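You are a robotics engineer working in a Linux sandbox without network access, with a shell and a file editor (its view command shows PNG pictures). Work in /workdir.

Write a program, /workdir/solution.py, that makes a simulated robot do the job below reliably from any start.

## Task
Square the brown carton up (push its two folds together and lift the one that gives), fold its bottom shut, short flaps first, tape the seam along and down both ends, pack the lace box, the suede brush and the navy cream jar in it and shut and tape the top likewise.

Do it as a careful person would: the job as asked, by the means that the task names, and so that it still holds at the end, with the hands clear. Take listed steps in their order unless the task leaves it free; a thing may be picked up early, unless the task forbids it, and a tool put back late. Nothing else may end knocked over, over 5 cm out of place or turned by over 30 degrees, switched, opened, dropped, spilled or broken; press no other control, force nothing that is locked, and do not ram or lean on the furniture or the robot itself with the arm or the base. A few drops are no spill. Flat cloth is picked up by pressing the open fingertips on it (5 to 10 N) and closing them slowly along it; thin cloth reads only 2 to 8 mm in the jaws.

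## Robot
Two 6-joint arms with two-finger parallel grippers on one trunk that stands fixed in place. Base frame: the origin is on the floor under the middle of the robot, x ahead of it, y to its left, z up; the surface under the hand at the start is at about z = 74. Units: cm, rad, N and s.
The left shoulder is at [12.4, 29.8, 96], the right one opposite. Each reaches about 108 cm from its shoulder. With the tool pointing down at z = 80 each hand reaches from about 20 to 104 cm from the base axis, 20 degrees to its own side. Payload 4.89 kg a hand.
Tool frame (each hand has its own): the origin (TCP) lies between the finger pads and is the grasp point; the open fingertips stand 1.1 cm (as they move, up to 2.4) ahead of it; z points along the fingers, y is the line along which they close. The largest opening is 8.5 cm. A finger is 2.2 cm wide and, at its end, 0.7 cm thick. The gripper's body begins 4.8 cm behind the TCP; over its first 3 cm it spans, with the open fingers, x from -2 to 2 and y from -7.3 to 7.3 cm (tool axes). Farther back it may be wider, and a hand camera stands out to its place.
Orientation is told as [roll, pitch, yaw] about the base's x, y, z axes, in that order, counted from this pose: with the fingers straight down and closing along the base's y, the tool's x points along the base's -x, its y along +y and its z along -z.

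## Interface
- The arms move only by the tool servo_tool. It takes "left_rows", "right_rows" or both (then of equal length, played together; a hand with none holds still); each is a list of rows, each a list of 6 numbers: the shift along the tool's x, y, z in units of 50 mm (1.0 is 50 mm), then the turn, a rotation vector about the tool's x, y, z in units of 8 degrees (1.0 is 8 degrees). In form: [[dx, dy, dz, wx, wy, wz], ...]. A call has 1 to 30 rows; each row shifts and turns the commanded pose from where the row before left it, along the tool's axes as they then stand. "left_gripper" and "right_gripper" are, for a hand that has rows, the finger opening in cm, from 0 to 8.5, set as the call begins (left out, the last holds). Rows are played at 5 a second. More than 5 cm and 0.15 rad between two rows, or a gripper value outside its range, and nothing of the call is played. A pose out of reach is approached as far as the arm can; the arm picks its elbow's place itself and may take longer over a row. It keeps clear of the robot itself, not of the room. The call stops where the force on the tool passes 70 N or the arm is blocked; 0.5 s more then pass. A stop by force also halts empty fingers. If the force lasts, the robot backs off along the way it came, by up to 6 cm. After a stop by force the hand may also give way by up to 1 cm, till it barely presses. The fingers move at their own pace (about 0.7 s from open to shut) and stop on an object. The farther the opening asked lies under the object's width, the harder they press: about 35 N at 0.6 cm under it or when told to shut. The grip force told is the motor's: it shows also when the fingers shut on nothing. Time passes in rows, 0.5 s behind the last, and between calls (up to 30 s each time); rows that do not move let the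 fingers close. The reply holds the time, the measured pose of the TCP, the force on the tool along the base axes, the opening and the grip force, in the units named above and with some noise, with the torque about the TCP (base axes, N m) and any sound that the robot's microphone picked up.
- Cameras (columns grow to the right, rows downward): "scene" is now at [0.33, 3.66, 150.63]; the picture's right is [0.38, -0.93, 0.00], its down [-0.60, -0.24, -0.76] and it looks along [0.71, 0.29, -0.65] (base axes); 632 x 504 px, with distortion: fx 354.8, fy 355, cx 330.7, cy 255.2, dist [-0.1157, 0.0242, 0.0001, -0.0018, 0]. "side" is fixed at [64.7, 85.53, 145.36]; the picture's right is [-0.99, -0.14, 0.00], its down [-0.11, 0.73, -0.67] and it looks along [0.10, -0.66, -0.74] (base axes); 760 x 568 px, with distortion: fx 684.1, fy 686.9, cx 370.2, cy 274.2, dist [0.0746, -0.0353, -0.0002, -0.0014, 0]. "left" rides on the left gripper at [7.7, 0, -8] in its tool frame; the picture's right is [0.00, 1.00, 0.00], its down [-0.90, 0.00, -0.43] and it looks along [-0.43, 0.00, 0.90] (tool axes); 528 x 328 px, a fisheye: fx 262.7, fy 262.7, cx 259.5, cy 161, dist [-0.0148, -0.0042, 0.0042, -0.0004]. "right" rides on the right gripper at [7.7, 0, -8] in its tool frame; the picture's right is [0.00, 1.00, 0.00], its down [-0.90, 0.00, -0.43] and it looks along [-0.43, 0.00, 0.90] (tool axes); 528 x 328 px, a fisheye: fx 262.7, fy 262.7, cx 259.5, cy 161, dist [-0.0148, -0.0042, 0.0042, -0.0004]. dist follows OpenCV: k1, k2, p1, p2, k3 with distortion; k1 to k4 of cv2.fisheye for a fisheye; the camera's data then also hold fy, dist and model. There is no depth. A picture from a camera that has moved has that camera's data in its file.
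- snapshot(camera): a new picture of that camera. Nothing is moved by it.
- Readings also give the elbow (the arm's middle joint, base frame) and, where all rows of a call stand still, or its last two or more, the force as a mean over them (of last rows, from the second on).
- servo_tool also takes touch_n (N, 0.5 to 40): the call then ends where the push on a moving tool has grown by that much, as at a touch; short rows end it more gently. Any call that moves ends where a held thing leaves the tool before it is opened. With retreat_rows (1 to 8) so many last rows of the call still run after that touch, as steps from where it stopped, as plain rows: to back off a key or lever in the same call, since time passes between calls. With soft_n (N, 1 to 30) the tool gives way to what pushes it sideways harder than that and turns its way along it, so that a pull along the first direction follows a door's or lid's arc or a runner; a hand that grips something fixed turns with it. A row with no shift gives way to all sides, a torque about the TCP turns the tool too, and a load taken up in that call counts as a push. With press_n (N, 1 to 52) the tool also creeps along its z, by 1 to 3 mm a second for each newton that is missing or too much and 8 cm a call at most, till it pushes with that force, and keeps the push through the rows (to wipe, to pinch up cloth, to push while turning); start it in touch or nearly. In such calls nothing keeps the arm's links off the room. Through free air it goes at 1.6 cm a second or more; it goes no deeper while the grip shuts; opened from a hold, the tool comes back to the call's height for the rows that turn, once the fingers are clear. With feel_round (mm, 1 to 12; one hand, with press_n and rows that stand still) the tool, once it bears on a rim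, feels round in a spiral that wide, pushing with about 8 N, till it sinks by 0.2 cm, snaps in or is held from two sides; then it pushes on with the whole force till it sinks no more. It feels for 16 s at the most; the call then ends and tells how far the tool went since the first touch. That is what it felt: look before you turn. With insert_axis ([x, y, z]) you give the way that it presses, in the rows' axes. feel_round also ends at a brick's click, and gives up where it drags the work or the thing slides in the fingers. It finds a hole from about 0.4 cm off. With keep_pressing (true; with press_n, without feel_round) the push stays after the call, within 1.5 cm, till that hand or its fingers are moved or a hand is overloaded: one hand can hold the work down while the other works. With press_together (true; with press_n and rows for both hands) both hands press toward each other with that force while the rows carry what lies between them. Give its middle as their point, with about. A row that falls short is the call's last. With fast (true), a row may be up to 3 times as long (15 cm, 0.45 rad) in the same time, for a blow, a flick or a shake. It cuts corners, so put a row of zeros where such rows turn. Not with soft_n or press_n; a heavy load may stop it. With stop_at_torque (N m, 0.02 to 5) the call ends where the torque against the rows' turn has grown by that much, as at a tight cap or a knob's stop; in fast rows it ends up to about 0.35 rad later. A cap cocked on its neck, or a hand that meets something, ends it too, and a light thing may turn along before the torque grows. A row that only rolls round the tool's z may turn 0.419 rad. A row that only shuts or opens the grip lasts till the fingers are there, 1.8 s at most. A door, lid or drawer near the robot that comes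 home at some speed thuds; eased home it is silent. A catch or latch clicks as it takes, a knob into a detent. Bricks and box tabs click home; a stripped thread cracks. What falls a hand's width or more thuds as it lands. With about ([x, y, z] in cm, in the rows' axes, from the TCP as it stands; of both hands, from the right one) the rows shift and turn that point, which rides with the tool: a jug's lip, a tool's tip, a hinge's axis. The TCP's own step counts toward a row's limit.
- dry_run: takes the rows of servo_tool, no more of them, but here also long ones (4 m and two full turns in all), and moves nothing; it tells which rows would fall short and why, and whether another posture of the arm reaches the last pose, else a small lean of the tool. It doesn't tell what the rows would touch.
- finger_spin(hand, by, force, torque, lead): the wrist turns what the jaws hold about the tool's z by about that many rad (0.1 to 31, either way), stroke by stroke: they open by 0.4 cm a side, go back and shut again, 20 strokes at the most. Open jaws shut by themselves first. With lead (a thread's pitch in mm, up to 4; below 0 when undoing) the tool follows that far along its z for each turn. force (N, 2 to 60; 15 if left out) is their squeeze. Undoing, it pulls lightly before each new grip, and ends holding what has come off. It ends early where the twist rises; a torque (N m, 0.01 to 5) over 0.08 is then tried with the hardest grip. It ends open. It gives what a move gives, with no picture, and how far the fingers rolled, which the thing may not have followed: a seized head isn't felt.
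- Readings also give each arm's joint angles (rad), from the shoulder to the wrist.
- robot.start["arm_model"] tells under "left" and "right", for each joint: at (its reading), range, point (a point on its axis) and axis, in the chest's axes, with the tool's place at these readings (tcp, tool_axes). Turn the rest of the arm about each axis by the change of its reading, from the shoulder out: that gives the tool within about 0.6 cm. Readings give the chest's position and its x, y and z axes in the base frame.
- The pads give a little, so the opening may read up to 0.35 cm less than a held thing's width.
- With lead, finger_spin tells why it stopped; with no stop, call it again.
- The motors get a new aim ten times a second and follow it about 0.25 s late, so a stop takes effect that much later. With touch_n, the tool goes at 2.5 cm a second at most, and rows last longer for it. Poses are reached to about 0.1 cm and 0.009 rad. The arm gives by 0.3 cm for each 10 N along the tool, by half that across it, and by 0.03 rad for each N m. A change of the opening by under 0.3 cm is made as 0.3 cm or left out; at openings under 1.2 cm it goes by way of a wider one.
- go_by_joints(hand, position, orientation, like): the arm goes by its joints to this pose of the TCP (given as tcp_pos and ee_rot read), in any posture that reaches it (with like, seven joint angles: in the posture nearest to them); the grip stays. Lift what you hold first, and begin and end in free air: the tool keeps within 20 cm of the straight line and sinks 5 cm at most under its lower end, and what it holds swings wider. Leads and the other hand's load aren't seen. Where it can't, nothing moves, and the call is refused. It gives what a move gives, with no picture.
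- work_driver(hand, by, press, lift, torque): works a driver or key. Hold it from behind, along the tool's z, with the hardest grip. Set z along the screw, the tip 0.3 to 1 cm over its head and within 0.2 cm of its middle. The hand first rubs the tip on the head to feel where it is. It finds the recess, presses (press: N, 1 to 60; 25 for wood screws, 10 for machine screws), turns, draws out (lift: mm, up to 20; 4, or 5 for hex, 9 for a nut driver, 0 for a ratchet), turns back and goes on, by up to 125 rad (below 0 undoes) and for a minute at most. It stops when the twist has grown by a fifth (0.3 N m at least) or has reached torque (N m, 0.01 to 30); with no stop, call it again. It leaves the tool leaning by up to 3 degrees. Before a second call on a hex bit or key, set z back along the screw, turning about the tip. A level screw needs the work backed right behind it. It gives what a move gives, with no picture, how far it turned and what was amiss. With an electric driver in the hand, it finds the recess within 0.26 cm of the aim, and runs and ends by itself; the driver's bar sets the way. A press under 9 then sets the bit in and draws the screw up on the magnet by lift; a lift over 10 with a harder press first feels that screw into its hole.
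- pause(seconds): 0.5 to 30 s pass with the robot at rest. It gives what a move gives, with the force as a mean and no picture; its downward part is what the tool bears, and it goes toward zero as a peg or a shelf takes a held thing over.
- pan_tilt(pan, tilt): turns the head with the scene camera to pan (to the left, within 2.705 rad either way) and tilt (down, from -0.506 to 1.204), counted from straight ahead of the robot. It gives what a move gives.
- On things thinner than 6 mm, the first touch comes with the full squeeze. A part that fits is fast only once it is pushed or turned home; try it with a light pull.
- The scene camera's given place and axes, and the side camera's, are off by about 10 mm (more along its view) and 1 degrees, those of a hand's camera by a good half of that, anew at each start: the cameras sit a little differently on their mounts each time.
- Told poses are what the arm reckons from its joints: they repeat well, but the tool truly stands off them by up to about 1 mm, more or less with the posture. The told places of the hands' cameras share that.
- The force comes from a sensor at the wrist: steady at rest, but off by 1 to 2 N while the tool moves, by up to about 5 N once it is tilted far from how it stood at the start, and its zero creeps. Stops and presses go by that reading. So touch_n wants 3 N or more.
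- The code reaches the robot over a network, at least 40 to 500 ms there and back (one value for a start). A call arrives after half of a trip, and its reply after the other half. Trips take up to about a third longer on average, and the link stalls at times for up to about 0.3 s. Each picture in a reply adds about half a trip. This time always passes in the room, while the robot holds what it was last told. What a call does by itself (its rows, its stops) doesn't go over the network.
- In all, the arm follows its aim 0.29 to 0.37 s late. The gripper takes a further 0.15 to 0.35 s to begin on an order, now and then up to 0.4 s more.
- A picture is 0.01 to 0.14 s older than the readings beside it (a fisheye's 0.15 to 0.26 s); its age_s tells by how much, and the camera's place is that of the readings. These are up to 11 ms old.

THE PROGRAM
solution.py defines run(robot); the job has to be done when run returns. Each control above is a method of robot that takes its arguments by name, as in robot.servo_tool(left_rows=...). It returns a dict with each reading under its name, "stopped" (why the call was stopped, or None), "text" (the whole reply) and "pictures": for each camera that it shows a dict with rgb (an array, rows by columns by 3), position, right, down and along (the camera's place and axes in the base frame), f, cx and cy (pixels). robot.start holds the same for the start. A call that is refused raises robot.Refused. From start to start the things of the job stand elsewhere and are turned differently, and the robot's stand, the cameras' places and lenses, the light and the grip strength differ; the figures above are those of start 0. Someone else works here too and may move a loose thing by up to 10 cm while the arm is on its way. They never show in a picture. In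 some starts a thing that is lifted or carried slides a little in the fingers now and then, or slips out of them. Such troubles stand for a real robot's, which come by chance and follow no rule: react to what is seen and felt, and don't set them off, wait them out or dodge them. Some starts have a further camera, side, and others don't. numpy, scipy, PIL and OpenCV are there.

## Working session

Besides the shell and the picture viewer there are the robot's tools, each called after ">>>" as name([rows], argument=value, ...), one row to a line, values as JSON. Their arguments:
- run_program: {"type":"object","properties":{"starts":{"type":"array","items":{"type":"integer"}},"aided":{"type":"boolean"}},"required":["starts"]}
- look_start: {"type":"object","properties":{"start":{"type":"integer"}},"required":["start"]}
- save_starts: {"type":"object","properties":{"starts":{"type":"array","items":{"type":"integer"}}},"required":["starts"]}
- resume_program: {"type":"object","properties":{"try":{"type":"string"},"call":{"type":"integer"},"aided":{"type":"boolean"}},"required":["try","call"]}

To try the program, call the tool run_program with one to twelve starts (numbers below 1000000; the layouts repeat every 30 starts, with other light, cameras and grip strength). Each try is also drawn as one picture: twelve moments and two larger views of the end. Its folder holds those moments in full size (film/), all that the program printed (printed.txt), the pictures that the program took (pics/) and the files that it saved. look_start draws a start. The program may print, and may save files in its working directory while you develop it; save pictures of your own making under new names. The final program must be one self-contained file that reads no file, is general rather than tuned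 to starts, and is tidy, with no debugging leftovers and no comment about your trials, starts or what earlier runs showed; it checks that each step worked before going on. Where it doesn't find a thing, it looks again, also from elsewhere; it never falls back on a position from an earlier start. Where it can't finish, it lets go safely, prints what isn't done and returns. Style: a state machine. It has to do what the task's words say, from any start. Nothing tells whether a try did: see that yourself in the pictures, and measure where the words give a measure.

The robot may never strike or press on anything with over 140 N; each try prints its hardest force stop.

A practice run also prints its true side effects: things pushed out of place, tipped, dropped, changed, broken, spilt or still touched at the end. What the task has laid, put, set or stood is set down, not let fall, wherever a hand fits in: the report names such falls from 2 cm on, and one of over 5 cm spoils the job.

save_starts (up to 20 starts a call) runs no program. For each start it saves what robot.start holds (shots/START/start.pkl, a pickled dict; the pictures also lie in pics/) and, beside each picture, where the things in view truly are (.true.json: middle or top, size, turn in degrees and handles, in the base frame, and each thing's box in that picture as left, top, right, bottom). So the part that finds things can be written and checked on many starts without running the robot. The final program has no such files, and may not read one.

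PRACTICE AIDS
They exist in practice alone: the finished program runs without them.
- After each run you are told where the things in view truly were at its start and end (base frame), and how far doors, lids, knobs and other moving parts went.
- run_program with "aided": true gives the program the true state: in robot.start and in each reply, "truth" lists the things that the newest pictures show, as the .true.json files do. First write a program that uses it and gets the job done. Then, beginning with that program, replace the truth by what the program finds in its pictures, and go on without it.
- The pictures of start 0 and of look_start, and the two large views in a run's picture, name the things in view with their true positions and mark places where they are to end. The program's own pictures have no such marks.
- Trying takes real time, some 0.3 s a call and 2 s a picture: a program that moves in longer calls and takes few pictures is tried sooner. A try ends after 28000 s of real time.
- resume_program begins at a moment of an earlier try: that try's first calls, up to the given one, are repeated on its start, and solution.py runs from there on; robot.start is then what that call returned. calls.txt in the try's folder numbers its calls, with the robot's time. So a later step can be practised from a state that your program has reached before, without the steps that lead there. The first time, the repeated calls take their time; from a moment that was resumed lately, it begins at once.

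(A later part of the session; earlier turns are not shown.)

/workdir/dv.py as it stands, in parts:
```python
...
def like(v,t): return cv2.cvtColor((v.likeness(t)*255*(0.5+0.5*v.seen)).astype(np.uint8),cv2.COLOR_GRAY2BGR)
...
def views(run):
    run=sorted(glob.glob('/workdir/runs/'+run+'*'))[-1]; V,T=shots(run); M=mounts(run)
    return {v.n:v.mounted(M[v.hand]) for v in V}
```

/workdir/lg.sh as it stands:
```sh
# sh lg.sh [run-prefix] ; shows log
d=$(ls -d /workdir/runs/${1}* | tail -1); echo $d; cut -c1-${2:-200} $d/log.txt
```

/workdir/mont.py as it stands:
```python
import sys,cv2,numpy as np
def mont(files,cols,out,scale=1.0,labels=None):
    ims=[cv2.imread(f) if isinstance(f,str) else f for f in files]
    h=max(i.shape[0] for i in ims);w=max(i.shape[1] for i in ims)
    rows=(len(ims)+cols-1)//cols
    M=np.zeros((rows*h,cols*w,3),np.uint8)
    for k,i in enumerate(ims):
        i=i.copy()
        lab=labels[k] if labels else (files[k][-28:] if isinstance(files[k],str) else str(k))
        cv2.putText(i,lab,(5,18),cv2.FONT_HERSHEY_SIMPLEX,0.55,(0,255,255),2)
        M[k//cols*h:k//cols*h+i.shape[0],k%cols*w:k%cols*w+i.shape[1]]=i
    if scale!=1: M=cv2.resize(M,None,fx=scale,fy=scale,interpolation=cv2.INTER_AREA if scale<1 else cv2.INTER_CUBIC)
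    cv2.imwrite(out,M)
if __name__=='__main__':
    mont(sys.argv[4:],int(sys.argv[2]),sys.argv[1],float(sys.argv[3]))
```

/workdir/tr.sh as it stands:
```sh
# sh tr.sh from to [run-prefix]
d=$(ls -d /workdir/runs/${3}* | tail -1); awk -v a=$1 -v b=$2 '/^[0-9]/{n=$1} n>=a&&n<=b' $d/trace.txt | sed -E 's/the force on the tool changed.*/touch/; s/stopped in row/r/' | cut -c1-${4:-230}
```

>>> run_program(starts=[0,1,2,7], aided=true)

```text
start 0: the program ran to its end; ended at 880 s after 351 calls; force stops 0; side effects: none; picture: runs/029_start0/film.png
truly, at the start (base frame, cm): brown carton middle [82.3, 37.3, 74.2], turned -108.0 degrees; lace box middle [95.2, 12.1, 75.3], turned 95.0 degrees; brown carton inside top [78.1, 38.7, 82.8], turned -108.0 degrees; suede brush middle [81.3, 3.4, 76.0], turned -2.0 degrees; navy cream jar middle [65.3, 7.6, 76.1], turned 144.0 degrees; polishing cloth middle [81.1, -15.9, 76.1], its own corners [[75.2, -8.9, 74.2], [73.0, -18.5, 74.2], [88.2, -16.1, 74.2], [86.5, -4.6, 74.3]], 30% lying open; brown carton right bottom flap middle [67.5, 20.5, 74.5], turned to -0.0 degrees (shut 90.0, open 0.0); brown carton right wall middle [76.1, 17.8, 74.5], turned to 2.0 degrees (shut 90.0, open 0.0); brown carton front bottom flap middle [73.4, 40.2, 74.2], turned to 0.0 degrees (shut 90.0, open 0.0); brown carton left bottom flap middle [74.8, 43.4, 74.9], turned to 0.0 degrees (shut 90.0, open 0.0); brown carton back bottom flap middle [68.2, 24.0, 75.2], turned to 0.0 degrees (shut 90.0, open 0.0); brown carton back wall middle [77.2, 21.1, 75.2], turned to 178.0 degrees (shut 90.0, open 0.0); brown cream jar middle [67.4, -43.6, 76.9], turned 0.0 degrees; brown carton back top flap middle [86.1,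 18.3, 75.2], turned to 0.0 degrees (shut 90.0, open 0.0); black cream jar middle [75.2, -43.6, 76.9], turned 0.0 degrees
truly, at the end (base frame, cm): brown carton middle [64.3, 32.3, 87.6], turned -89.0 degrees; lace box middle [86.5, 15.1, 75.3], turned 97.0 degrees; brown carton inside top [73.0, 32.4, 92.1], turned -89.0 degrees; suede brush middle [81.3, 3.4, 76.0], turned -2.0 degrees; navy cream jar middle [65.8, 4.0, 76.1], turned 144.0 degrees; brown carton front bottom flap middle [68.6, 32.3, 92.7], turned to 90.1 degrees (shut 90.0, open 0.0); brown carton right bottom flap middle [73.1, 24.5, 92.3], turned to 89.9 degrees (shut 90.0, open 0.0); brown carton right wall middle [73.1, 20.2, 87.6], turned to 90.0 degrees (shut 90.0, open 0.0); brown carton back bottom flap middle [77.4, 32.4, 92.7], turned to 89.9 degrees (shut 90.0, open 0.0); brown carton left bottom flap middle [72.9, 40.2, 92.3], turned to 89.9 degrees (shut 90.0, open 0.0); brown carton front top flap middle [64.4, 32.3, 78.3], turned to 1.1 degrees (shut 90.0, open 0.0); brown carton right top flap middle [73.1, 20.2, 78.7], turned to -0.0 degrees (shut 90.0, open 0.0); brown carton back wall middle [81.7, 32.5, 87.6], turned to 90.0 degrees (shut 90.0, open 0.0); brown carton left wall middle [72.9, 44.6, 87.6], turned to 90.0 degrees (shut 90.0, open 0.0); brown carton back top flap middle [81.7, 32.5, 78.3], turned to 0.1 degrees (shut 90.0, open 0.0); brown carton left top flap middle [72.9, 44.6, 78.7], turned to 0.0 degrees (shut 90.0, open 0.0)
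truly, parts that move: brown carton right bottom flap turns from 90 (shut) to 0 (open) degrees: -0 at the start, -0 to 161.1 on the way, 89.9 at the end; brown carton right wall turns from 90 (shut) to 0 (open) degrees: 2 at the start, 2 to 90.4 on the way, 90 at the end; brown carton front bottom flap turns from 90 (shut) to 0 (open) degrees: 0 at the start, -1.5 to 90.3 on the way, 90.1 at the end; brown carton left bottom flap turns from 90 (shut) to 0 (open) degrees: 0 at the start, 0 to 160.9 on the way, 89.9 at the end; brown carton back bottom flap turns from 90 (shut) to 0 (open) degrees: 0 at the start, -1.5 to 90.3 on the way, 89.9 at the end; brown carton back wall turns from 90 (shut) to 0 (open) degrees: 178 at the start, 45 to 178 on the way, 90 at the end; brown carton back top flap turns from 90 (shut) to 0 (open) degrees: 0 at the start, 0 to 3.8 on the way, 0.1 at the end; brown carton front top flap turns from 90 (shut) to 0 (open) degrees: 0 at the start, -1.5 to 1.8 on the way, 1.1 at the end

start 1: the program ran to its end; ended at 239 s after 99 calls; force stops 0; side effects: none; picture: runs/029_start1/film.png
truly, at the start (base frame, cm): brown carton middle [82.3, 36.0, 74.2], turned -90.0 degrees; lace box middle [98.7, -0.7, 75.4], turned 54.0 degrees; brown carton inside top [77.9, 36.0, 82.8], turned -90.0 degrees; suede brush middle [83.8, 0.2, 76.0], turned -24.0 degrees; navy cream jar middle [72.3, 1.3, 76.1], turned -90.0 degrees; brown carton right bottom flap middle [73.3, 15.5, 74.5], turned to -0.0 degrees (shut 90.0, open 0.0); brown carton back bottom flap middle [72.9, 19.0, 75.2], turned to 0.0 degrees (shut 90.0, open 0.0); brown carton left bottom flap middle [73.3, 39.5, 74.9], turned to 0.0 degrees (shut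 90.0, open 0.0); polishing cloth middle [86.1, -20.9, 76.1], its own corners [[80.2, -13.9, 74.2], [78.0, -23.5, 74.2], [93.2, -21.1, 74.2], [91.5, -9.6, 74.3]], 30% lying open; brown carton front bottom flap middle [72.9, 36.0, 74.2], turned to 0.0 degrees (shut 90.0, open 0.0)
truly, at the end (base frame, cm): brown carton middle [68.7, 52.8, 74.2], turned -91.0 degrees; lace box middle [70.8, -5.8, 75.4], turned 60.0 degrees; brown carton inside top [64.2, 52.8, 82.9], turned -91.0 degrees; suede brush middle [83.8, 0.2, 76.0], turned -24.0 degrees; navy cream jar middle [90.3, 8.2, 76.1], turned -45.0 degrees; brown carton right wall middle [68.5, 32.9, 77.7], turned to 24.1 degrees (shut 90.0, open 0.0); brown carton right bottom flap middle [59.5, 33.0, 77.7], turned to -0.0 degrees (shut 90.0, open 0.0); brown carton right top flap middle [77.5, 32.8, 77.7], turned to -0.0 degrees (shut 90.0, open 0.0); brown carton back wall middle [68.5, 37.3, 81.5], turned to 155.9 degrees (shut 90.0, open 0.0); brown carton back bottom flap middle [59.1, 37.4, 81.5], turned to 0.0 degrees (shut 90.0, open 0.0); brown carton back top flap middle [77.9, 37.2, 81.5], turned to 0.0 degrees (shut 90.0, open 0.0); polishing cloth middle [86.1, -20.9, 76.1], its own corners [[80.2, -13.9, 74.2], [78.0, -23.5, 74.2], [93.2, -21.1, 74.2], [91.5, -9.6, 74.3]], 30% lying open; brown carton left bottom flap middle [59.7, 57.2, 78.0], turned to 0.0 degrees (shut 90.0, open 0.0); brown carton left wall middle [68.7, 57.1, 78.0], turned to 24.1 degrees (shut 90.0, open 0.0)
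truly, parts that move: brown carton right bottom flap turns from 90 (shut) to 0 (open) degrees: -0 at the start, -0 to -0 on the way, -0 at the end; brown carton back bottom flap turns from 90 (shut) to 0 (open) degrees: 0 at the start, 0 to 0 on the way, 0 at the end; brown carton left bottom flap turns from 90 (shut) to 0 (open) degrees: 0 at the start, 0 to 0 on the way, 0 at the end; brown carton front bottom flap turns from 90 (shut) to 0 (open) degrees: 0 at the start, 0 to 0.2 on the way, 0.2 at the end; brown carton back wall turns from 90 (shut) to 0 (open) degrees: 178 at the start, 90.8 to 178 on the way, 155.9 at the end; brown carton back top flap turns from 90 (shut) to 0 (open) degrees: 0 at the start, 0 to 0 on the way, 0 at the end; brown carton left wall turns from 90 (shut) to 0 (open) degrees: 2 at the start, 2 to 89.2 on the way, 24.1 at the end; brown carton front top flap turns from 90 (shut) to 0 (open) degrees: 0 at the start, -0.6 to 0.1 on the way, -0.3 at the end

start 2: the program ran to its end; ended at 802 s after 327 calls; force stops 0; side effects: none; picture: runs/029_start2/film.png
truly, at the start (base frame, cm): brown carton middle [85.6, 36.5, 74.2], turned -98.0 degrees; lace box middle [97.9, -2.3, 75.4], turned -88.0 degrees; brown carton inside top [81.2, 37.1, 82.8], turned -98.0 degrees; suede brush middle [87.3, -2.8, 76.1], turned 102.0 degrees; navy cream jar middle [75.1, 4.9, 76.1], turned -8.0 degrees; brown carton left bottom flap middle [77.2, 41.2, 74.9], turned to 0.0 degrees (shut 90.0, open 0.0); brown carton front bottom flap middle [76.3, 37.8, 74.2], turned to 0.0 degrees (shut 90.0, open 0.0); polishing cloth middle [86.1, -20.9, 76.1], its own corners [[80.2, -13.9, 74.2], [78.0, -23.5, 74.2],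 [93.2, -21.1, 74.2], [91.5, -9.6, 74.3]], 30% lying open; brown carton back bottom flap middle [74.0, 20.9, 75.2], turned to 0.0 degrees (shut 90.0, open 0.0); brown carton right bottom flap middle [73.9, 17.4, 74.5], turned to -0.0 degrees (shut 90.0, open 0.0)
truly, at the end (base frame, cm): brown carton middle [83.0, 27.7, 79.2], turned -91.0 degrees; lace box middle [77.3, 31.5, 76.0], turned 0.0 degrees; brown carton inside top [74.3, 27.8, 74.8], turned -91.0 degrees; suede brush middle [76.7, 25.7, 76.5], turned -180.0 degrees; navy cream jar middle [70.9, 0.0, 76.1], turned 23.0 degrees; brown carton right wall middle [74.2, 15.5, 79.2], turned to 89.0 degrees (shut 90.0, open 0.0); brown carton right top flap middle [74.2, 15.5, 88.2], turned to -0.0 degrees (shut 90.0, open 0.0); brown carton right bottom flap middle [74.2, 19.8, 74.6], turned to 89.9 degrees (shut 90.0, open 0.0); polishing cloth middle [86.1, -20.9, 76.1], its own corners [[80.2, -13.9, 74.2], [78.0, -23.5, 74.2], [93.2, -21.1, 74.2], [91.5, -9.6, 74.3]], 30% lying open; brown carton back wall middle [65.7, 27.6, 79.3], turned to 91.0 degrees (shut 90.0, open 0.0); brown carton back top flap middle [65.8, 27.6, 88.6], turned to 1.4 degrees (shut 90.0, open 0.0); brown carton back bottom flap middle [70.0, 27.6, 74.2], turned to 89.9 degrees (shut 90.0, open 0.0); brown carton front bottom flap middle [78.7, 27.7, 74.2], turned to 90.2 degrees (shut 90.0, open 0.0); brown carton front top flap middle [83.0, 27.7, 88.6], turned to 0.8 degrees (shut 90.0, open 0.0); brown carton left bottom flap middle [74.5, 35.5, 74.6], turned to 89.9 degrees (shut 90.0, open 0.0); brown carton left wall middle [74.5, 39.8, 79.2], turned to 89.0 degrees (shut 90.0, open 0.0)
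truly, parts that move: brown carton left bottom flap turns from 90 (shut) to 0 (open) degrees: 0 at the start, 0 to 159.8 on the way, 89.9 at the end; brown carton front bottom flap turns from 90 (shut) to 0 (open) degrees: 0 at the start, -1.5 to 90.3 on the way, 90.2 at the end; brown carton back bottom flap turns from 90 (shut) to 0 (open) degrees: 0 at the start, -1.4 to 90.3 on the way, 89.9 at the end; brown carton right bottom flap turns from 90 (shut) to 0 (open) degrees: -0 at the start, -0 to 161.1 on the way, 89.9 at the end; brown carton back wall turns from 90 (shut) to 0 (open) degrees: 178 at the start, 45 to 178 on the way, 91 at the end; brown carton back top flap turns from 90 (shut) to 0 (open) degrees: 0 at the start, 0 to 3.9 on the way, 1.4 at the end; brown carton left wall turns from 90 (shut) to 0 (open) degrees: 2 at the start, 2 to 135 on the way, 89 at the end; brown carton front top flap turns from 90 (shut) to 0 (open) degrees: 0 at the start, -1.6 to 0.8 on the way, 0.8 at the end

start 7: the program ran to its end; ended at 307 s after 129 calls; force stops 0; side effects: none; picture: runs/029_start7/film.png
truly, at the start (base frame, cm): brown carton middle [84.6, 35.2, 74.2], turned -93.0 degrees; lace box middle [104.8, 4.1, 75.3], turned -177.0 degrees; brown carton inside top [80.2, 35.4, 82.8], turned -93.0 degrees; suede brush middle [88.3, 0.3, 76.0], turned 3.0 degrees; navy cream jar middle [77.2, 3.2, 76.1], turned -24.0 degrees; brown carton left bottom flap middle [75.8, 39.2, 74.9], turned to 0.0 degrees (shut 90.0, open 0.0); brown carton front bottom flap middle [75.3, 35.7, 74.2], turned to 0.0 degrees (shut 90.0, open 0.0); brown carton left wall middle [84.8, 38.7, 74.9], turned to 2.0 degrees (shut 90.0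, open 0.0); brown carton right bottom flap middle [74.5, 15.2, 74.5], turned to -0.0 degrees (shut 90.0, open 0.0); brown carton back bottom flap middle [74.3, 18.8, 75.2], turned to 0.0 degrees (shut 90.0, open 0.0); brown carton back wall middle [83.6, 18.2, 75.2], turned to 178.0 degrees (shut 90.0, open 0.0); brown carton left top flap middle [93.8, 38.2, 74.9], turned to 0.0 degrees (shut 90.0, open 0.0)
truly, at the end (base frame, cm): brown carton middle [72.5, 47.1, 74.2], turned -89.0 degrees; lace box middle [93.8, 39.9, 75.3], turned -90.0 degrees; brown carton inside top [68.1, 47.0, 82.8], turned -89.0 degrees; suede brush middle [75.8, -6.0, 76.1], turned 30.0 degrees; navy cream jar middle [98.3, 29.9, 76.1], turned 51.0 degrees; brown carton right wall middle [72.7, 27.3, 77.8], turned to 25.1 degrees (shut 90.0, open 0.0); brown carton right bottom flap middle [63.7, 27.2, 77.8], turned to -0.0 degrees (shut 90.0, open 0.0); brown carton right top flap middle [81.7, 27.4, 77.8], turned to -0.0 degrees (shut 90.0, open 0.0); brown carton back wall middle [72.7, 31.7, 81.8], turned to 154.9 degrees (shut 90.0, open 0.0); brown carton back bottom flap middle [63.3, 31.6, 81.8], turned to 0.1 degrees (shut 90.0, open 0.0); brown carton back top flap middle [82.1, 31.8, 81.8], turned to 0.1 degrees (shut 90.0, open 0.0); polishing cloth middle [91.1, -20.9, 76.1], its own corners [[85.2, -13.9, 74.2], [83.0, -23.6, 74.2], [98.2, -21.1, 74.2], [96.5, -9.6, 74.3]], 30% lying open; brown carton left bottom flap middle [63.5, 51.4, 78.2], turned to 0.0 degrees (shut 90.0, open 0.0); brown carton left wall middle [72.5, 51.4, 78.2], turned to 25.1 degrees (shut 90.0, open 0.0)
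truly, parts that move: brown carton left bottom flap turns from 90 (shut) to 0 (open) degrees: 0 at the start, 0 to 0 on the way, 0 at the end; brown carton front bottom flap turns from 90 (shut) to 0 (open) degrees: 0 at the start, 0 to 0.2 on the way, 0.1 at the end; brown carton left wall turns from 90 (shut) to 0 (open) degrees: 2 at the start, 2 to 85.5 on the way, 25.1 at the end; brown carton right bottom flap turns from 90 (shut) to 0 (open) degrees: -0 at the start, -0 to -0 on the way, -0 at the end; brown carton back bottom flap turns from 90 (shut) to 0 (open) degrees: 0 at the start, 0 to 0.1 on the way, 0.1 at the end; brown carton back wall turns from 90 (shut) to 0 (open) degrees: 178 at the start, 94.5 to 178 on the way, 154.9 at the end; brown carton left top flap turns from 90 (shut) to 0 (open) degrees: 0 at the start, 0 to 0.7 on the way, 0.7 at the end; brown carton back top flap turns from 90 (shut) to 0 (open) degrees: 0 at the start, 0 to 0.1 on the way, 0.1 at the end
```

```bash
cd /workdir; for k in 0 1 2 7; do sh lg.sh 029_start$k 110 | grep -v "^seam\|end 1"; done
```

```text
/workdir/runs/029_start0
[0 t0 cpu0] survey None  
[18 t47 cpu8] align flat (79.8,29.1,-17.7) bbf0 btf0 bw178 fbf0 ftf0 lbf0 ltf0 lw2 rbf-0 rw2
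[36 t96 cpu8] align flat (63.3,35.0,0.0) bbf0 btf0 bw178 fbf0 ftf0 lbf0 ltf0 lw2 rbf-0 rw2
[38 t98 cpu9] gather flat (64.4,35.0,-1.5) bbf0 btf0 bw178 fbf0 ftf0 lbf0 ltf0 lw2 rbf-0 rw2
[51 t124 cpu11] gather flat (64.4,35.0,-1.5) bbf0 btf0 bw178 fbf0 ftf0 lbf0 ltf0 lw2 rbf-0 rtf-0 rw2
[68 t155 cpu12] gather flat (64.4,35.0,-1.5) bbf0 btf0 bw178 fbf0 ftf0 lbf0 ltf0 lw2 rbf-0 rtf-0 rw2
[68 t155 cpu12] square flat (64.4,35.0,-1.5) bbf0 btf0 bw178 fbf0 ftf0 lbf0 ltf0 lw2 rbf-0 rtf-0 rw2
[85 t206 cpu13] stand squared (64.9,27.8,1.2) bbf0 btf0 bw102 fbf0 ftf0 lbf0 ltf0 lw78 rbf-0 rtf-0 rw2
[95 t234 cpu13] short_flaps bottom open (69.3,32.0,0.0) bbf0 btf0 bw91 fbf0 ftf0 lbf0 ltf0 lw89 rbf-0 rtf-0 rw
[101 t255 cpu14] long_flaps bottom open (69.3,31.8,0.5) bbf-2 btf0 bw92 fbf-2 ftf1 lbf97 ltf0 lw88 rbf98 rtf-0
[118 t303 cpu15] tape bottom shut (72.4,31.7,-0.9) bbf90 btf3 bw90 fbf87 ftf-1 lbf90 ltf0 lw90 rbf90 rtf-0 rw9
[184 t455 cpu17] inspect bottom shut (73.1,32.5,2.5) bbf90 btf1 bw90 fbf90 ftf1 lbf90 ltf0 lw90 rbf90 rtf-0 rw
inspect: there is no tape on the seam
[190 t470 cpu18] long_flaps bottom shut (73.1,32.5,1.7) bbf90 btf1 bw90 fbf90 ftf1 lbf90 ltf0 lw90 rbf90 rtf-0
[207 t522 cpu18] tape bottom shut (73.1,32.4,1.6) bbf90 btf1 bw90 fbf90 ftf1 lbf90 ltf0 lw90 rbf90 rtf-0 rw90
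[265 t661 cpu21] inspect bottom shut (73.2,32.4,1.7) bbf90 btf0 bw90 fbf90 ftf1 lbf90 ltf0 lw90 rbf90 rtf-0 rw
inspect: there is no tape on the seam
[271 t677 cpu21] long_flaps bottom shut (73.0,32.4,0.8) bbf90 btf0 bw90 fbf90 ftf1 lbf90 ltf0 lw90 rbf90 rtf-0
[288 t728 cpu22] tape bottom shut (73.1,32.3,0.8) bbf90 btf0 bw90 fbf90 ftf1 lbf90 ltf0 lw90 rbf90 rtf-0 rw90
[345 t864 cpu24] inspect bottom shut (73.1,32.2,0.8) bbf90 btf0 bw90 fbf90 ftf1 lbf90 ltf0 lw90 rbf90 rtf-0 rw
inspect: there is no tape on the seam
Not done: fold the bottom shut, tape the bottom, pack the lace box, pack the suede brush, pack the navy cream 
[351 t880] end bbf90 btf0 bw90 fbf90 ftf1 lbf90 ltf0 lw90 rbf90 rtf-0 rw90
/workdir/runs/029_start1
[0 t0 cpu0] survey None  
[18 t47 cpu8] align flat (82.3,27.3,0.0) bbf0 btf0 bw178 fbf0 ftf0 lbf0 ltf0 lw2 rbf-0
[35 t93 cpu9] align flat (68.2,27.0,0.0) bbf0 btf0 bw178 fbf0 ftf0 lbf0 ltf0 lw2 rbf0
[37 t95 cpu9] gather flat (69.1,27.0,0.0) bbf0 btf0 bw178 fbf0 ftf0 lbf0 ltf0 lw2 rbf0
[50 t128 cpu11] gather flat (69.1,27.0,0.0) bbf0 btf0 bw178 fbf0 ftf0 lbf0 ltf0 lw2 rbf0 rtf-0 rw2
[66 t173 cpu14] gather flat (69.1,27.0,0.0) bbf0 btf0 bw178 fbf0 ftf0 lbf0 ltf0 lw2 rbf0 rtf-0 rw2
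[66 t173 cpu14] square flat (69.1,27.0,0.0) bbf0 btf0 bw178 fbf0 ftf0 lbf0 ltf0 lw2 rbf0 rtf-0 rw2
square: the carton has not opened
[81 t216 cpu15] stand squared (72.2,38.2,-0.9) bbf0 btf0 bw156 fbf0 ftf-0 lbf0 ltf2 lw24 rbf-0 rtf-0 rw2
stand: the carton is not seen squared
[87 t224 cpu16] stand squared (72.2,38.2,-0.9) bbf0 btf0 bw156 fbf0 ftf-0 lbf0 ltf2 lw24 rbf-0 rtf-0 rw2
stand: the carton is not seen squared
[93 t231 cpu18] stand squared (72.2,38.2,-0.9) bbf0 btf0 bw156 fbf0 ftf-0 lbf0 ltf2 lw24 rbf-0 rtf-0 rw2
stand: the carton is not seen squared
Not done: square the carton up, fold the bottom shut, tape the bottom, pack the lace box, pack the suede brush
[99 t239] end bbf0 btf0 bw156 fbf0 ftf-0 lbf0 ltf2 lw24 rbf-0 rtf-0 rw2
/workdir/runs/029_start2
[0 t0 cpu0] survey None  
[18 t43 cpu8] align flat (84.5,28.2,-7.7) bbf0 btf0 bw178 fbf0 ftf0 lbf0 ltf0 lw2 rbf-0
[36 t88 cpu9] align flat (68.2,30.5,0.0) bbf0 btf0 bw178 fbf0 ftf0 lbf0 ltf0 lw2 rbf-0
[38 t90 cpu10] gather flat (68.9,30.6,0.1) bbf0 btf0 bw178 fbf0 ftf0 lbf0 ltf0 lw2 rbf-0
[51 t116 cpu11] gather flat (68.9,30.6,0.1) bbf0 btf0 bw178 fbf0 ftf0 lbf0 ltf0 lw2 rbf0 rtf-0 rw2
[65 t147 cpu12] gather flat (68.9,30.6,0.1) bbf0 btf0 bw178 fbf0 ftf0 lbf0 ltf0 lw2 rbf0 rtf-0 rw2
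[80 t168 cpu13] gather flat (68.9,30.6,0.1) bbf0 btf0 bw178 fbf0 ftf0 lbf0 ltf0 lw2 rbf0 rtf-0 rw2
[94 t196 cpu14] gather flat (68.9,30.6,0.1) bbf0 btf0 bw178 fbf0 ftf0 lbf0 ltf0 lw2 rbf0 rtf-0 rw2
[94 t196 cpu14] square flat (68.9,30.6,0.1) bbf0 btf0 bw178 fbf0 ftf0 lbf0 ltf0 lw2 rbf0 rtf-0 rw2
[110 t236 cpu15] stand squared (69.0,23.6,2.2) -0 bbf0 btf0 bw103 fbf0 ftf0 lbf0 ltf0 lw77 rbf0 rtf-0 rw2
[120 t263 cpu16] short_flaps bottom open (74.2,27.7,0.0) -0 bbf0 btf1 bw93 fbf0 ftf0 lbf0 ltf0 lw87 rbf0 rtf-0
[126 t282 cpu16] long_flaps bottom open (74.4,27.9,2.0) -0 bbf-1 btf0 bw92 fbf-2 ftf1 lbf96 ltf0 lw88 rbf96 rt
[143 t329 cpu18] tape bottom shut (77.2,28.2,1.0) -0 bbf90 btf3 bw91 fbf87 ftf-1 lbf90 ltf0 lw89 rbf90 rtf-0 r
[209 t468 cpu20] inspect bottom shut (78.2,29.0,2.5) -0 bbf90 btf1 bw91 fbf90 ftf1 lbf90 ltf0 lw89 rbf90 rtf-0
[219 t492 cpu21] lay_over bottom shut (78.0,28.8,2.0) -0 bbf90 btf1 bw91 fbf90 ftf1 lbf90 ltf0 lw89 rbf90 rtf-
[229 t522 cpu21] set_upright on its side (66.6,27.7,0.0) -0 bbf90 btf1 bw91 fbf90 ftf1 lbf90 ltf0 lw89 rbf90 r
[239 t551 cpu21] pack top open (74.2,27.7,0.0) -0 bbf90 btf1 bw91 fbf90 ftf1 lbf90 ltf0 lw89 rbf90 rtf-0 rw89
[255 t596 cpu22] pack top open (74.3,28.0,-0.4) -0 bbf90 btf1 bw91 fbf90 ftf1 lbf90 ltf0 lw89 rbf90 rtf-0 rw89
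[270 t640 cpu23] pack top open (74.6,27.7,-0.3) -0 bbf90 btf1 bw91 fbf90 ftf1 lbf90 ltf0 lw89 rbf90 rtf-0 rw89
pack: the navy cream jar meets something on its way down
[289 t694 cpu24] pack top open (74.6,27.7,-0.3) -0 bbf90 btf1 bw91 fbf90 ftf1 lbf90 ltf0 lw89 rbf90 rtf-0 rw89
pack: the navy cream jar meets something on its way down
[308 t748 cpu25] pack top open (74.6,27.7,-0.4) -0 bbf90 btf1 bw91 fbf90 ftf1 lbf90 ltf0 lw89 rbf90 rtf-0 rw89
pack: the navy cream jar meets something on its way down
Not done: pack the navy cream jar, fold the top shut, tape the top
[327 t802] end -0 bbf90 btf1 bw91 fbf90 ftf1 lbf90 ltf0 lw89 rbf90 rtf-0 rw89
/workdir/runs/029_start7
[0 t0 cpu0] survey None  
[18 t49 cpu8] align flat (84.1,26.6,-3.1) bbf0 btf0 bw178 fbf0 ftf0 lbf0 ltf0 lw2 rbf-0
[37 t99 cpu9] align flat (73.3,27.5,0.0) bbf0 btf0 bw178 fbf0 ftf0 lbf0 ltf0 lw2 rbf-0
[39 t105 cpu9] gather flat (73.7,27.5,0.6) bbf0 btf0 bw178 fbf0 ftf0 lbf0 ltf0 lw2 rbf-0
[52 t139 cpu11] gather flat (73.7,27.5,0.6) bbf0 btf0 bw178 fbf0 ftf0 lbf0 ltf0 lw2 rbf-0 rtf-0 rw2
[65 t169 cpu13] gather flat (73.7,27.5,0.6) bbf0 btf0 bw178 fbf0 ftf0 lbf0 ltf0 lw2 rbf-0 rtf-0 rw2
[82 t201 cpu14] gather flat (73.7,27.5,0.6) bbf0 btf0 bw178 fbf0 ftf0 lbf0 ltf0 lw2 rbf-0 rtf-0 rw2
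[95 t234 cpu16] gather flat (73.7,27.5,0.6) bbf0 btf0 bw178 fbf0 ftf0 lbf0 ltf0 lw2 rbf-0 rtf-0 rw2
[95 t234 cpu16] square flat (73.7,27.5,0.6) bbf0 btf0 bw178 fbf0 ftf0 lbf0 ltf0 lw2 rbf-0 rtf-0 rw2
square: the carton has not opened
[111 t282 cpu17] stand squared (76.4,32.7,0.3) bbf0 btf0 bw155 fbf0 ftf0 lbf0 ltf1 lw25 rbf-0 rtf-0 rw2
stand: the carton is not seen squared
[117 t290 cpu19] stand squared (76.4,32.7,0.3) bbf0 btf0 bw155 fbf0 ftf0 lbf0 ltf1 lw25 rbf-0 rtf-0 rw2
stand: the carton is not seen squared
[123 t298 cpu20] stand squared (76.4,32.7,0.3) bbf0 btf0 bw155 fbf0 ftf0 lbf0 ltf1 lw25 rbf-0 rtf-0 rw2
stand: the carton is not seen squared
Not done: square the carton up, fold the bottom shut, tape the bottom, pack the lace box, pack the suede brush
[129 t306] end bbf0 btf0 bw155 fbf0 ftf0 lbf0 ltf1 lw25 rbf-0 rtf-0 rw2
```

```bash
cd /workdir; sed -i 's/| cut/| sed -E "s\/bbf.* rw[0-9]+\/\/; s\/bbf.* rbf-?[0-9]+\/\/; s\/look:[0-9]+>picture:[0-9]+>picture:[0-9]+\/\/; s\/picture:[0-9]+>picture:[0-9]+\/\/; s\/>travel:[0-9]+\/>T\/" | cut/' tr.sh; sh tr.sh 120 130 029_start2; echo; sh tr.sh 281 285 029_start2; echo; sh tr.sh 72 80 029_start1;  echo; sh tr.sh 102 109 029_start7; echo; sh tr.sh 76 84 029_start0; echo; sh tr.sh 101 109 029_start2; grep -h "^seam\|end [01]" runs/029_start[02]/log.txt
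cat > tmp/t3.py <<'EOF'
exec(open('/workdir/dv.py').read())
V=views('029_start0'); ims=[]
for n,v in V.items():
    if v.state=='inspect' and n<200: ims+=[np.ascontiguousarray(v.rgb[...,::-1]),like(v,'orange')]
mont(ims,2,'/workdir/tmp/m1.png',1)
EOF
python3 tmp/t3.py
```

```text
120 t263 stand:1056>tip:1048 7 L(75.5,47.0,91.3) F(-0.2,-1.2,-1.0) o6.0 R(75.8,8.5,91.3) F(1.6,0.4,1.6) o6.0 
## [120 t263 cpu16] short_flaps bottom open (74.2,27.7,0.0) -0 
121 t268 sight_carton:717>look:709>T 19 L(69.5,26.1,119.3) F(-0.2,0.0,0.9) o6.0 
122  PIC left -0  box(88.7,10.1,75.3)-90/0 inside(74.2,28.2,92.1)-87/ brush(82.6,-0.1,76.0)180/0 jar(70.7,-0.1,76.1)22/0
123 t272 short_flaps:1090>T 15 L(75.8,45.8,100.6) F(-0.4,-1.0,0.0) o0.0 
124 t274 short_flaps:1090>T 7 R(76.4,9.8,100.5) F(0.3,1.1,0.6) o0.0 
125 t279 short_flaps:1093 24 L(76.1,37.9,90.8) F(1.8,-4.2,2.3) o0.0 R(75.9,18.2,90.8) F(-0.5,3.6,3.7) o0.0 
126 t282 short_flaps:1095 11 L(73.1,44.7,101.9) F(0.3,-0.9,0.0) o0.0 R(72.9,11.1,101.8) F(0.7,0.7,0.3) o0.0 
## [126 t282 cpu16] long_flaps bottom open (74.4,27.9,2.0) -0 
127 t286 long_flaps:1104>park:765>T 14 R(46.0,-21.9,106.1) F(1.0,0.7,0.0) o8.5 
128 t292 sight_carton:717>look:709>T 25 L(69.9,26.0,119.3) F(-0.2,0.3,1.3) o0.0 
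129  PIC left -0  box(88.7,10.1,75.3)-90/0 inside(74.1,28.4,92.1)-89/ brush(82.6,-0.1,76.0)180/0 jar(70.7,-0.1,76.1)22/0
130 t299 long_flaps:1116>T 30 R(60.7,25.4,106.5) F(0.1,1.4,0.9) o0.0 

281 t670 pack:1254>put:956>T 6 L(69.4,29.4,99.2) F(0.2,0.1,-0.7) o4.8 
282 t676 pack:1254>put:957 30 L(69.4,29.4,84.2) F(0.6,0.5,-0.4) o4.8 
283 t678 pack:1254>put:957 15 L(69.4,29.4,83.8) F(-0.3,0.7,0.9) o4.8 STOP r 3 (left hand): touch
284 t680 pack:1254>put:962 8 L(69.5,29.4,99.2) F(0.4,0.2,-1.3) o4.8 
## pack: the navy cream jar meets something on its way down
285 t686 put_back:967>put:956>T 30 L(69.0,-0.1,89.8) F(1.0,-0.5,-0.5) o4.8 

72 t189 square:982 6 L(69.0,49.2,76.1) F(-0.2,0.4,0.3) o6.0 R(69.3,9.0,77.7) F(-0.2,-0.2,0.4) o8.5 
73 t191 square:984 7 L(69.0,48.5,76.1) F(0.0,11.7,-0.3) o6.0 R(69.4,10.2,77.7) F(-0.3,-11.7,-0.1) o8.6 
74 t198 square:997 27 L(69.0,41.3,76.1) F(0.7,3.7,0.8) o6.0 R(70.0,16.8,89.5) F(-1.5,-3.1,5.2) o8.6 
75 t200 square:1000 8 L(63.0,55.0,100.2) F(-0.1,-0.2,1.3) o6.0 
76 t202 square:1005 8 R(69.6,25.7,87.5) F(-0.3,-0.9,-0.4) o8.5 
77 t207 square:1006 17 R(69.7,29.9,83.5) F(-0.2,-1.7,0.2) o8.5 
78 t210 square:1007 12 R(70.0,17.8,89.3) F(0.1,0.5,-0.2) o8.5 
79 t213 square:1008 9 R(66.9,7.8,95.2) F(-0.2,0.4,-0.1) o8.5 
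80 t216 sight_carton:717>look:709>T 13 L(64.2,26.0,109.7) F(-0.4,0.8,1.5) o6.0 

102 t254 square:984 7 L(73.4,49.2,76.1) F(-0.2,9.0,0.6) o6.0 R(73.9,10.8,77.7) F(-0.3,-9.6,0.1) o8.6 
103 t261 square:997 30 L(73.4,35.9,76.2) F(-0.8,7.1,-1.7) o6.0 R(74.4,10.2,89.4) F(0.3,-4.6,5.9) o8.6 
104 t263 square:997 2 L(73.4,36.0,76.2) F(0.7,9.7,-2.4) o6.0 R(74.5,11.0,89.5) F(-0.7,-14.2,7.0) o8.7 
105 t265 square:1000 8 L(67.3,49.7,100.1) F(-0.4,-0.2,-1.5) o6.0 
106 t268 square:1005 8 R(73.9,20.3,87.4) F(0.7,-0.9,-0.9) o8.5 
107 t272 square:1006 17 R(73.9,24.4,83.3) F(0.3,-1.7,-0.2) o8.5 
108 t276 square:1007 12 R(74.3,12.4,89.3) F(0.9,-0.5,-0.7) o8.5 
109 t278 square:1008 9 R(71.3,2.3,95.2) F(1.2,-0.4,-0.8) o8.5 

76 t181 square:984 7 L(64.8,56.7,76.1) F(-0.1,12.6,-0.4) o6.0 R(63.6,18.2,77.6) F(0.0,-12.0,-0.4) o8.6 
77 t188 square:997 30 L(64.9,45.7,76.2) F(1.9,6.2,-0.8) o6.0 R(65.1,20.6,89.4) F(-0.9,-4.1,7.5) o8.6 
78 t189 square:997 1 L(64.9,45.7,76.2) F(1.1,6.5,1.3) o6.0 R(65.0,21.1,89.5) F(-1.9,-5.6,8.1) o8.6 
79 t191 square:1000 8 L(58.8,59.4,100.1) F(1.3,-1.7,0.2) o6.0 
80 t194 square:1005 8 R(64.6,30.5,89.2) F(4.1,9.8,28.9) o8.6 
81 t197 square:1006 17 R(64.6,32.4,86.4) F(0.4,-1.4,3.8) o8.6 STOP r 11 (right hand): touch
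82 t199 square:1007 9 R(64.9,22.2,89.4) F(-1.7,2.1,4.6) o8.5 
83 t202 square:1008 9 R(62.0,12.1,95.1) F(0.0,0.9,-0.3) o8.5 
84 t206 sight_carton:717>look:709>T 13 L(59.5,30.3,109.6) F(0.5,-0.6,-0.1) o6.0 

101 t213 square:984 7 L(68.8,52.2,76.1) F(0.4,11.5,0.2) o6.0 R(69.0,13.7,77.7) F(0.7,-11.4,0.7) o8.6 
102 t220 square:997 30 L(68.8,41.3,76.2) F(1.6,6.1,-1.3) o6.1 R(69.8,16.2,89.5) F(1.0,-3.3,9.0) o8.7 
103 t221 square:997 1 L(68.8,41.3,76.1) F(1.7,5.8,-1.2) o6.1 R(69.7,16.8,89.6) F(-0.8,-3.2,10.9) o8.7 
104 t223 square:1000 8 L(62.7,55.0,100.1) F(0.2,-1.2,-0.3) o6.0 
105 t225 square:1005 8 R(69.2,25.9,88.0) F(-0.6,3.1,4.5) o8.6 
106 t228 square:1006 17 R(69.4,27.9,86.5) F(-1.0,0.3,2.5) o8.6 STOP r 11 (right hand): touch
107 t231 square:1007 9 R(69.7,17.9,89.4) F(0.8,2.3,6.1) o8.5 
108 t233 square:1008 9 R(66.7,7.9,95.2) F(0.9,1.6,1.8) o8.5 
109 t236 sight_carton:717>look:709>T 13 L(64.0,25.9,109.7) F(0.5,0.4,1.3) o6.0 
seam 1.0 0.0 0.8125
seam 1.0 0.0 0.8125
seam 1.0 0.0 0.8125
seam 1.0 0.7 1.0
left end 1.0 1.0 1.0
seam 1.0 0.9 1.0
right end 1.0 1.0 1.0
```

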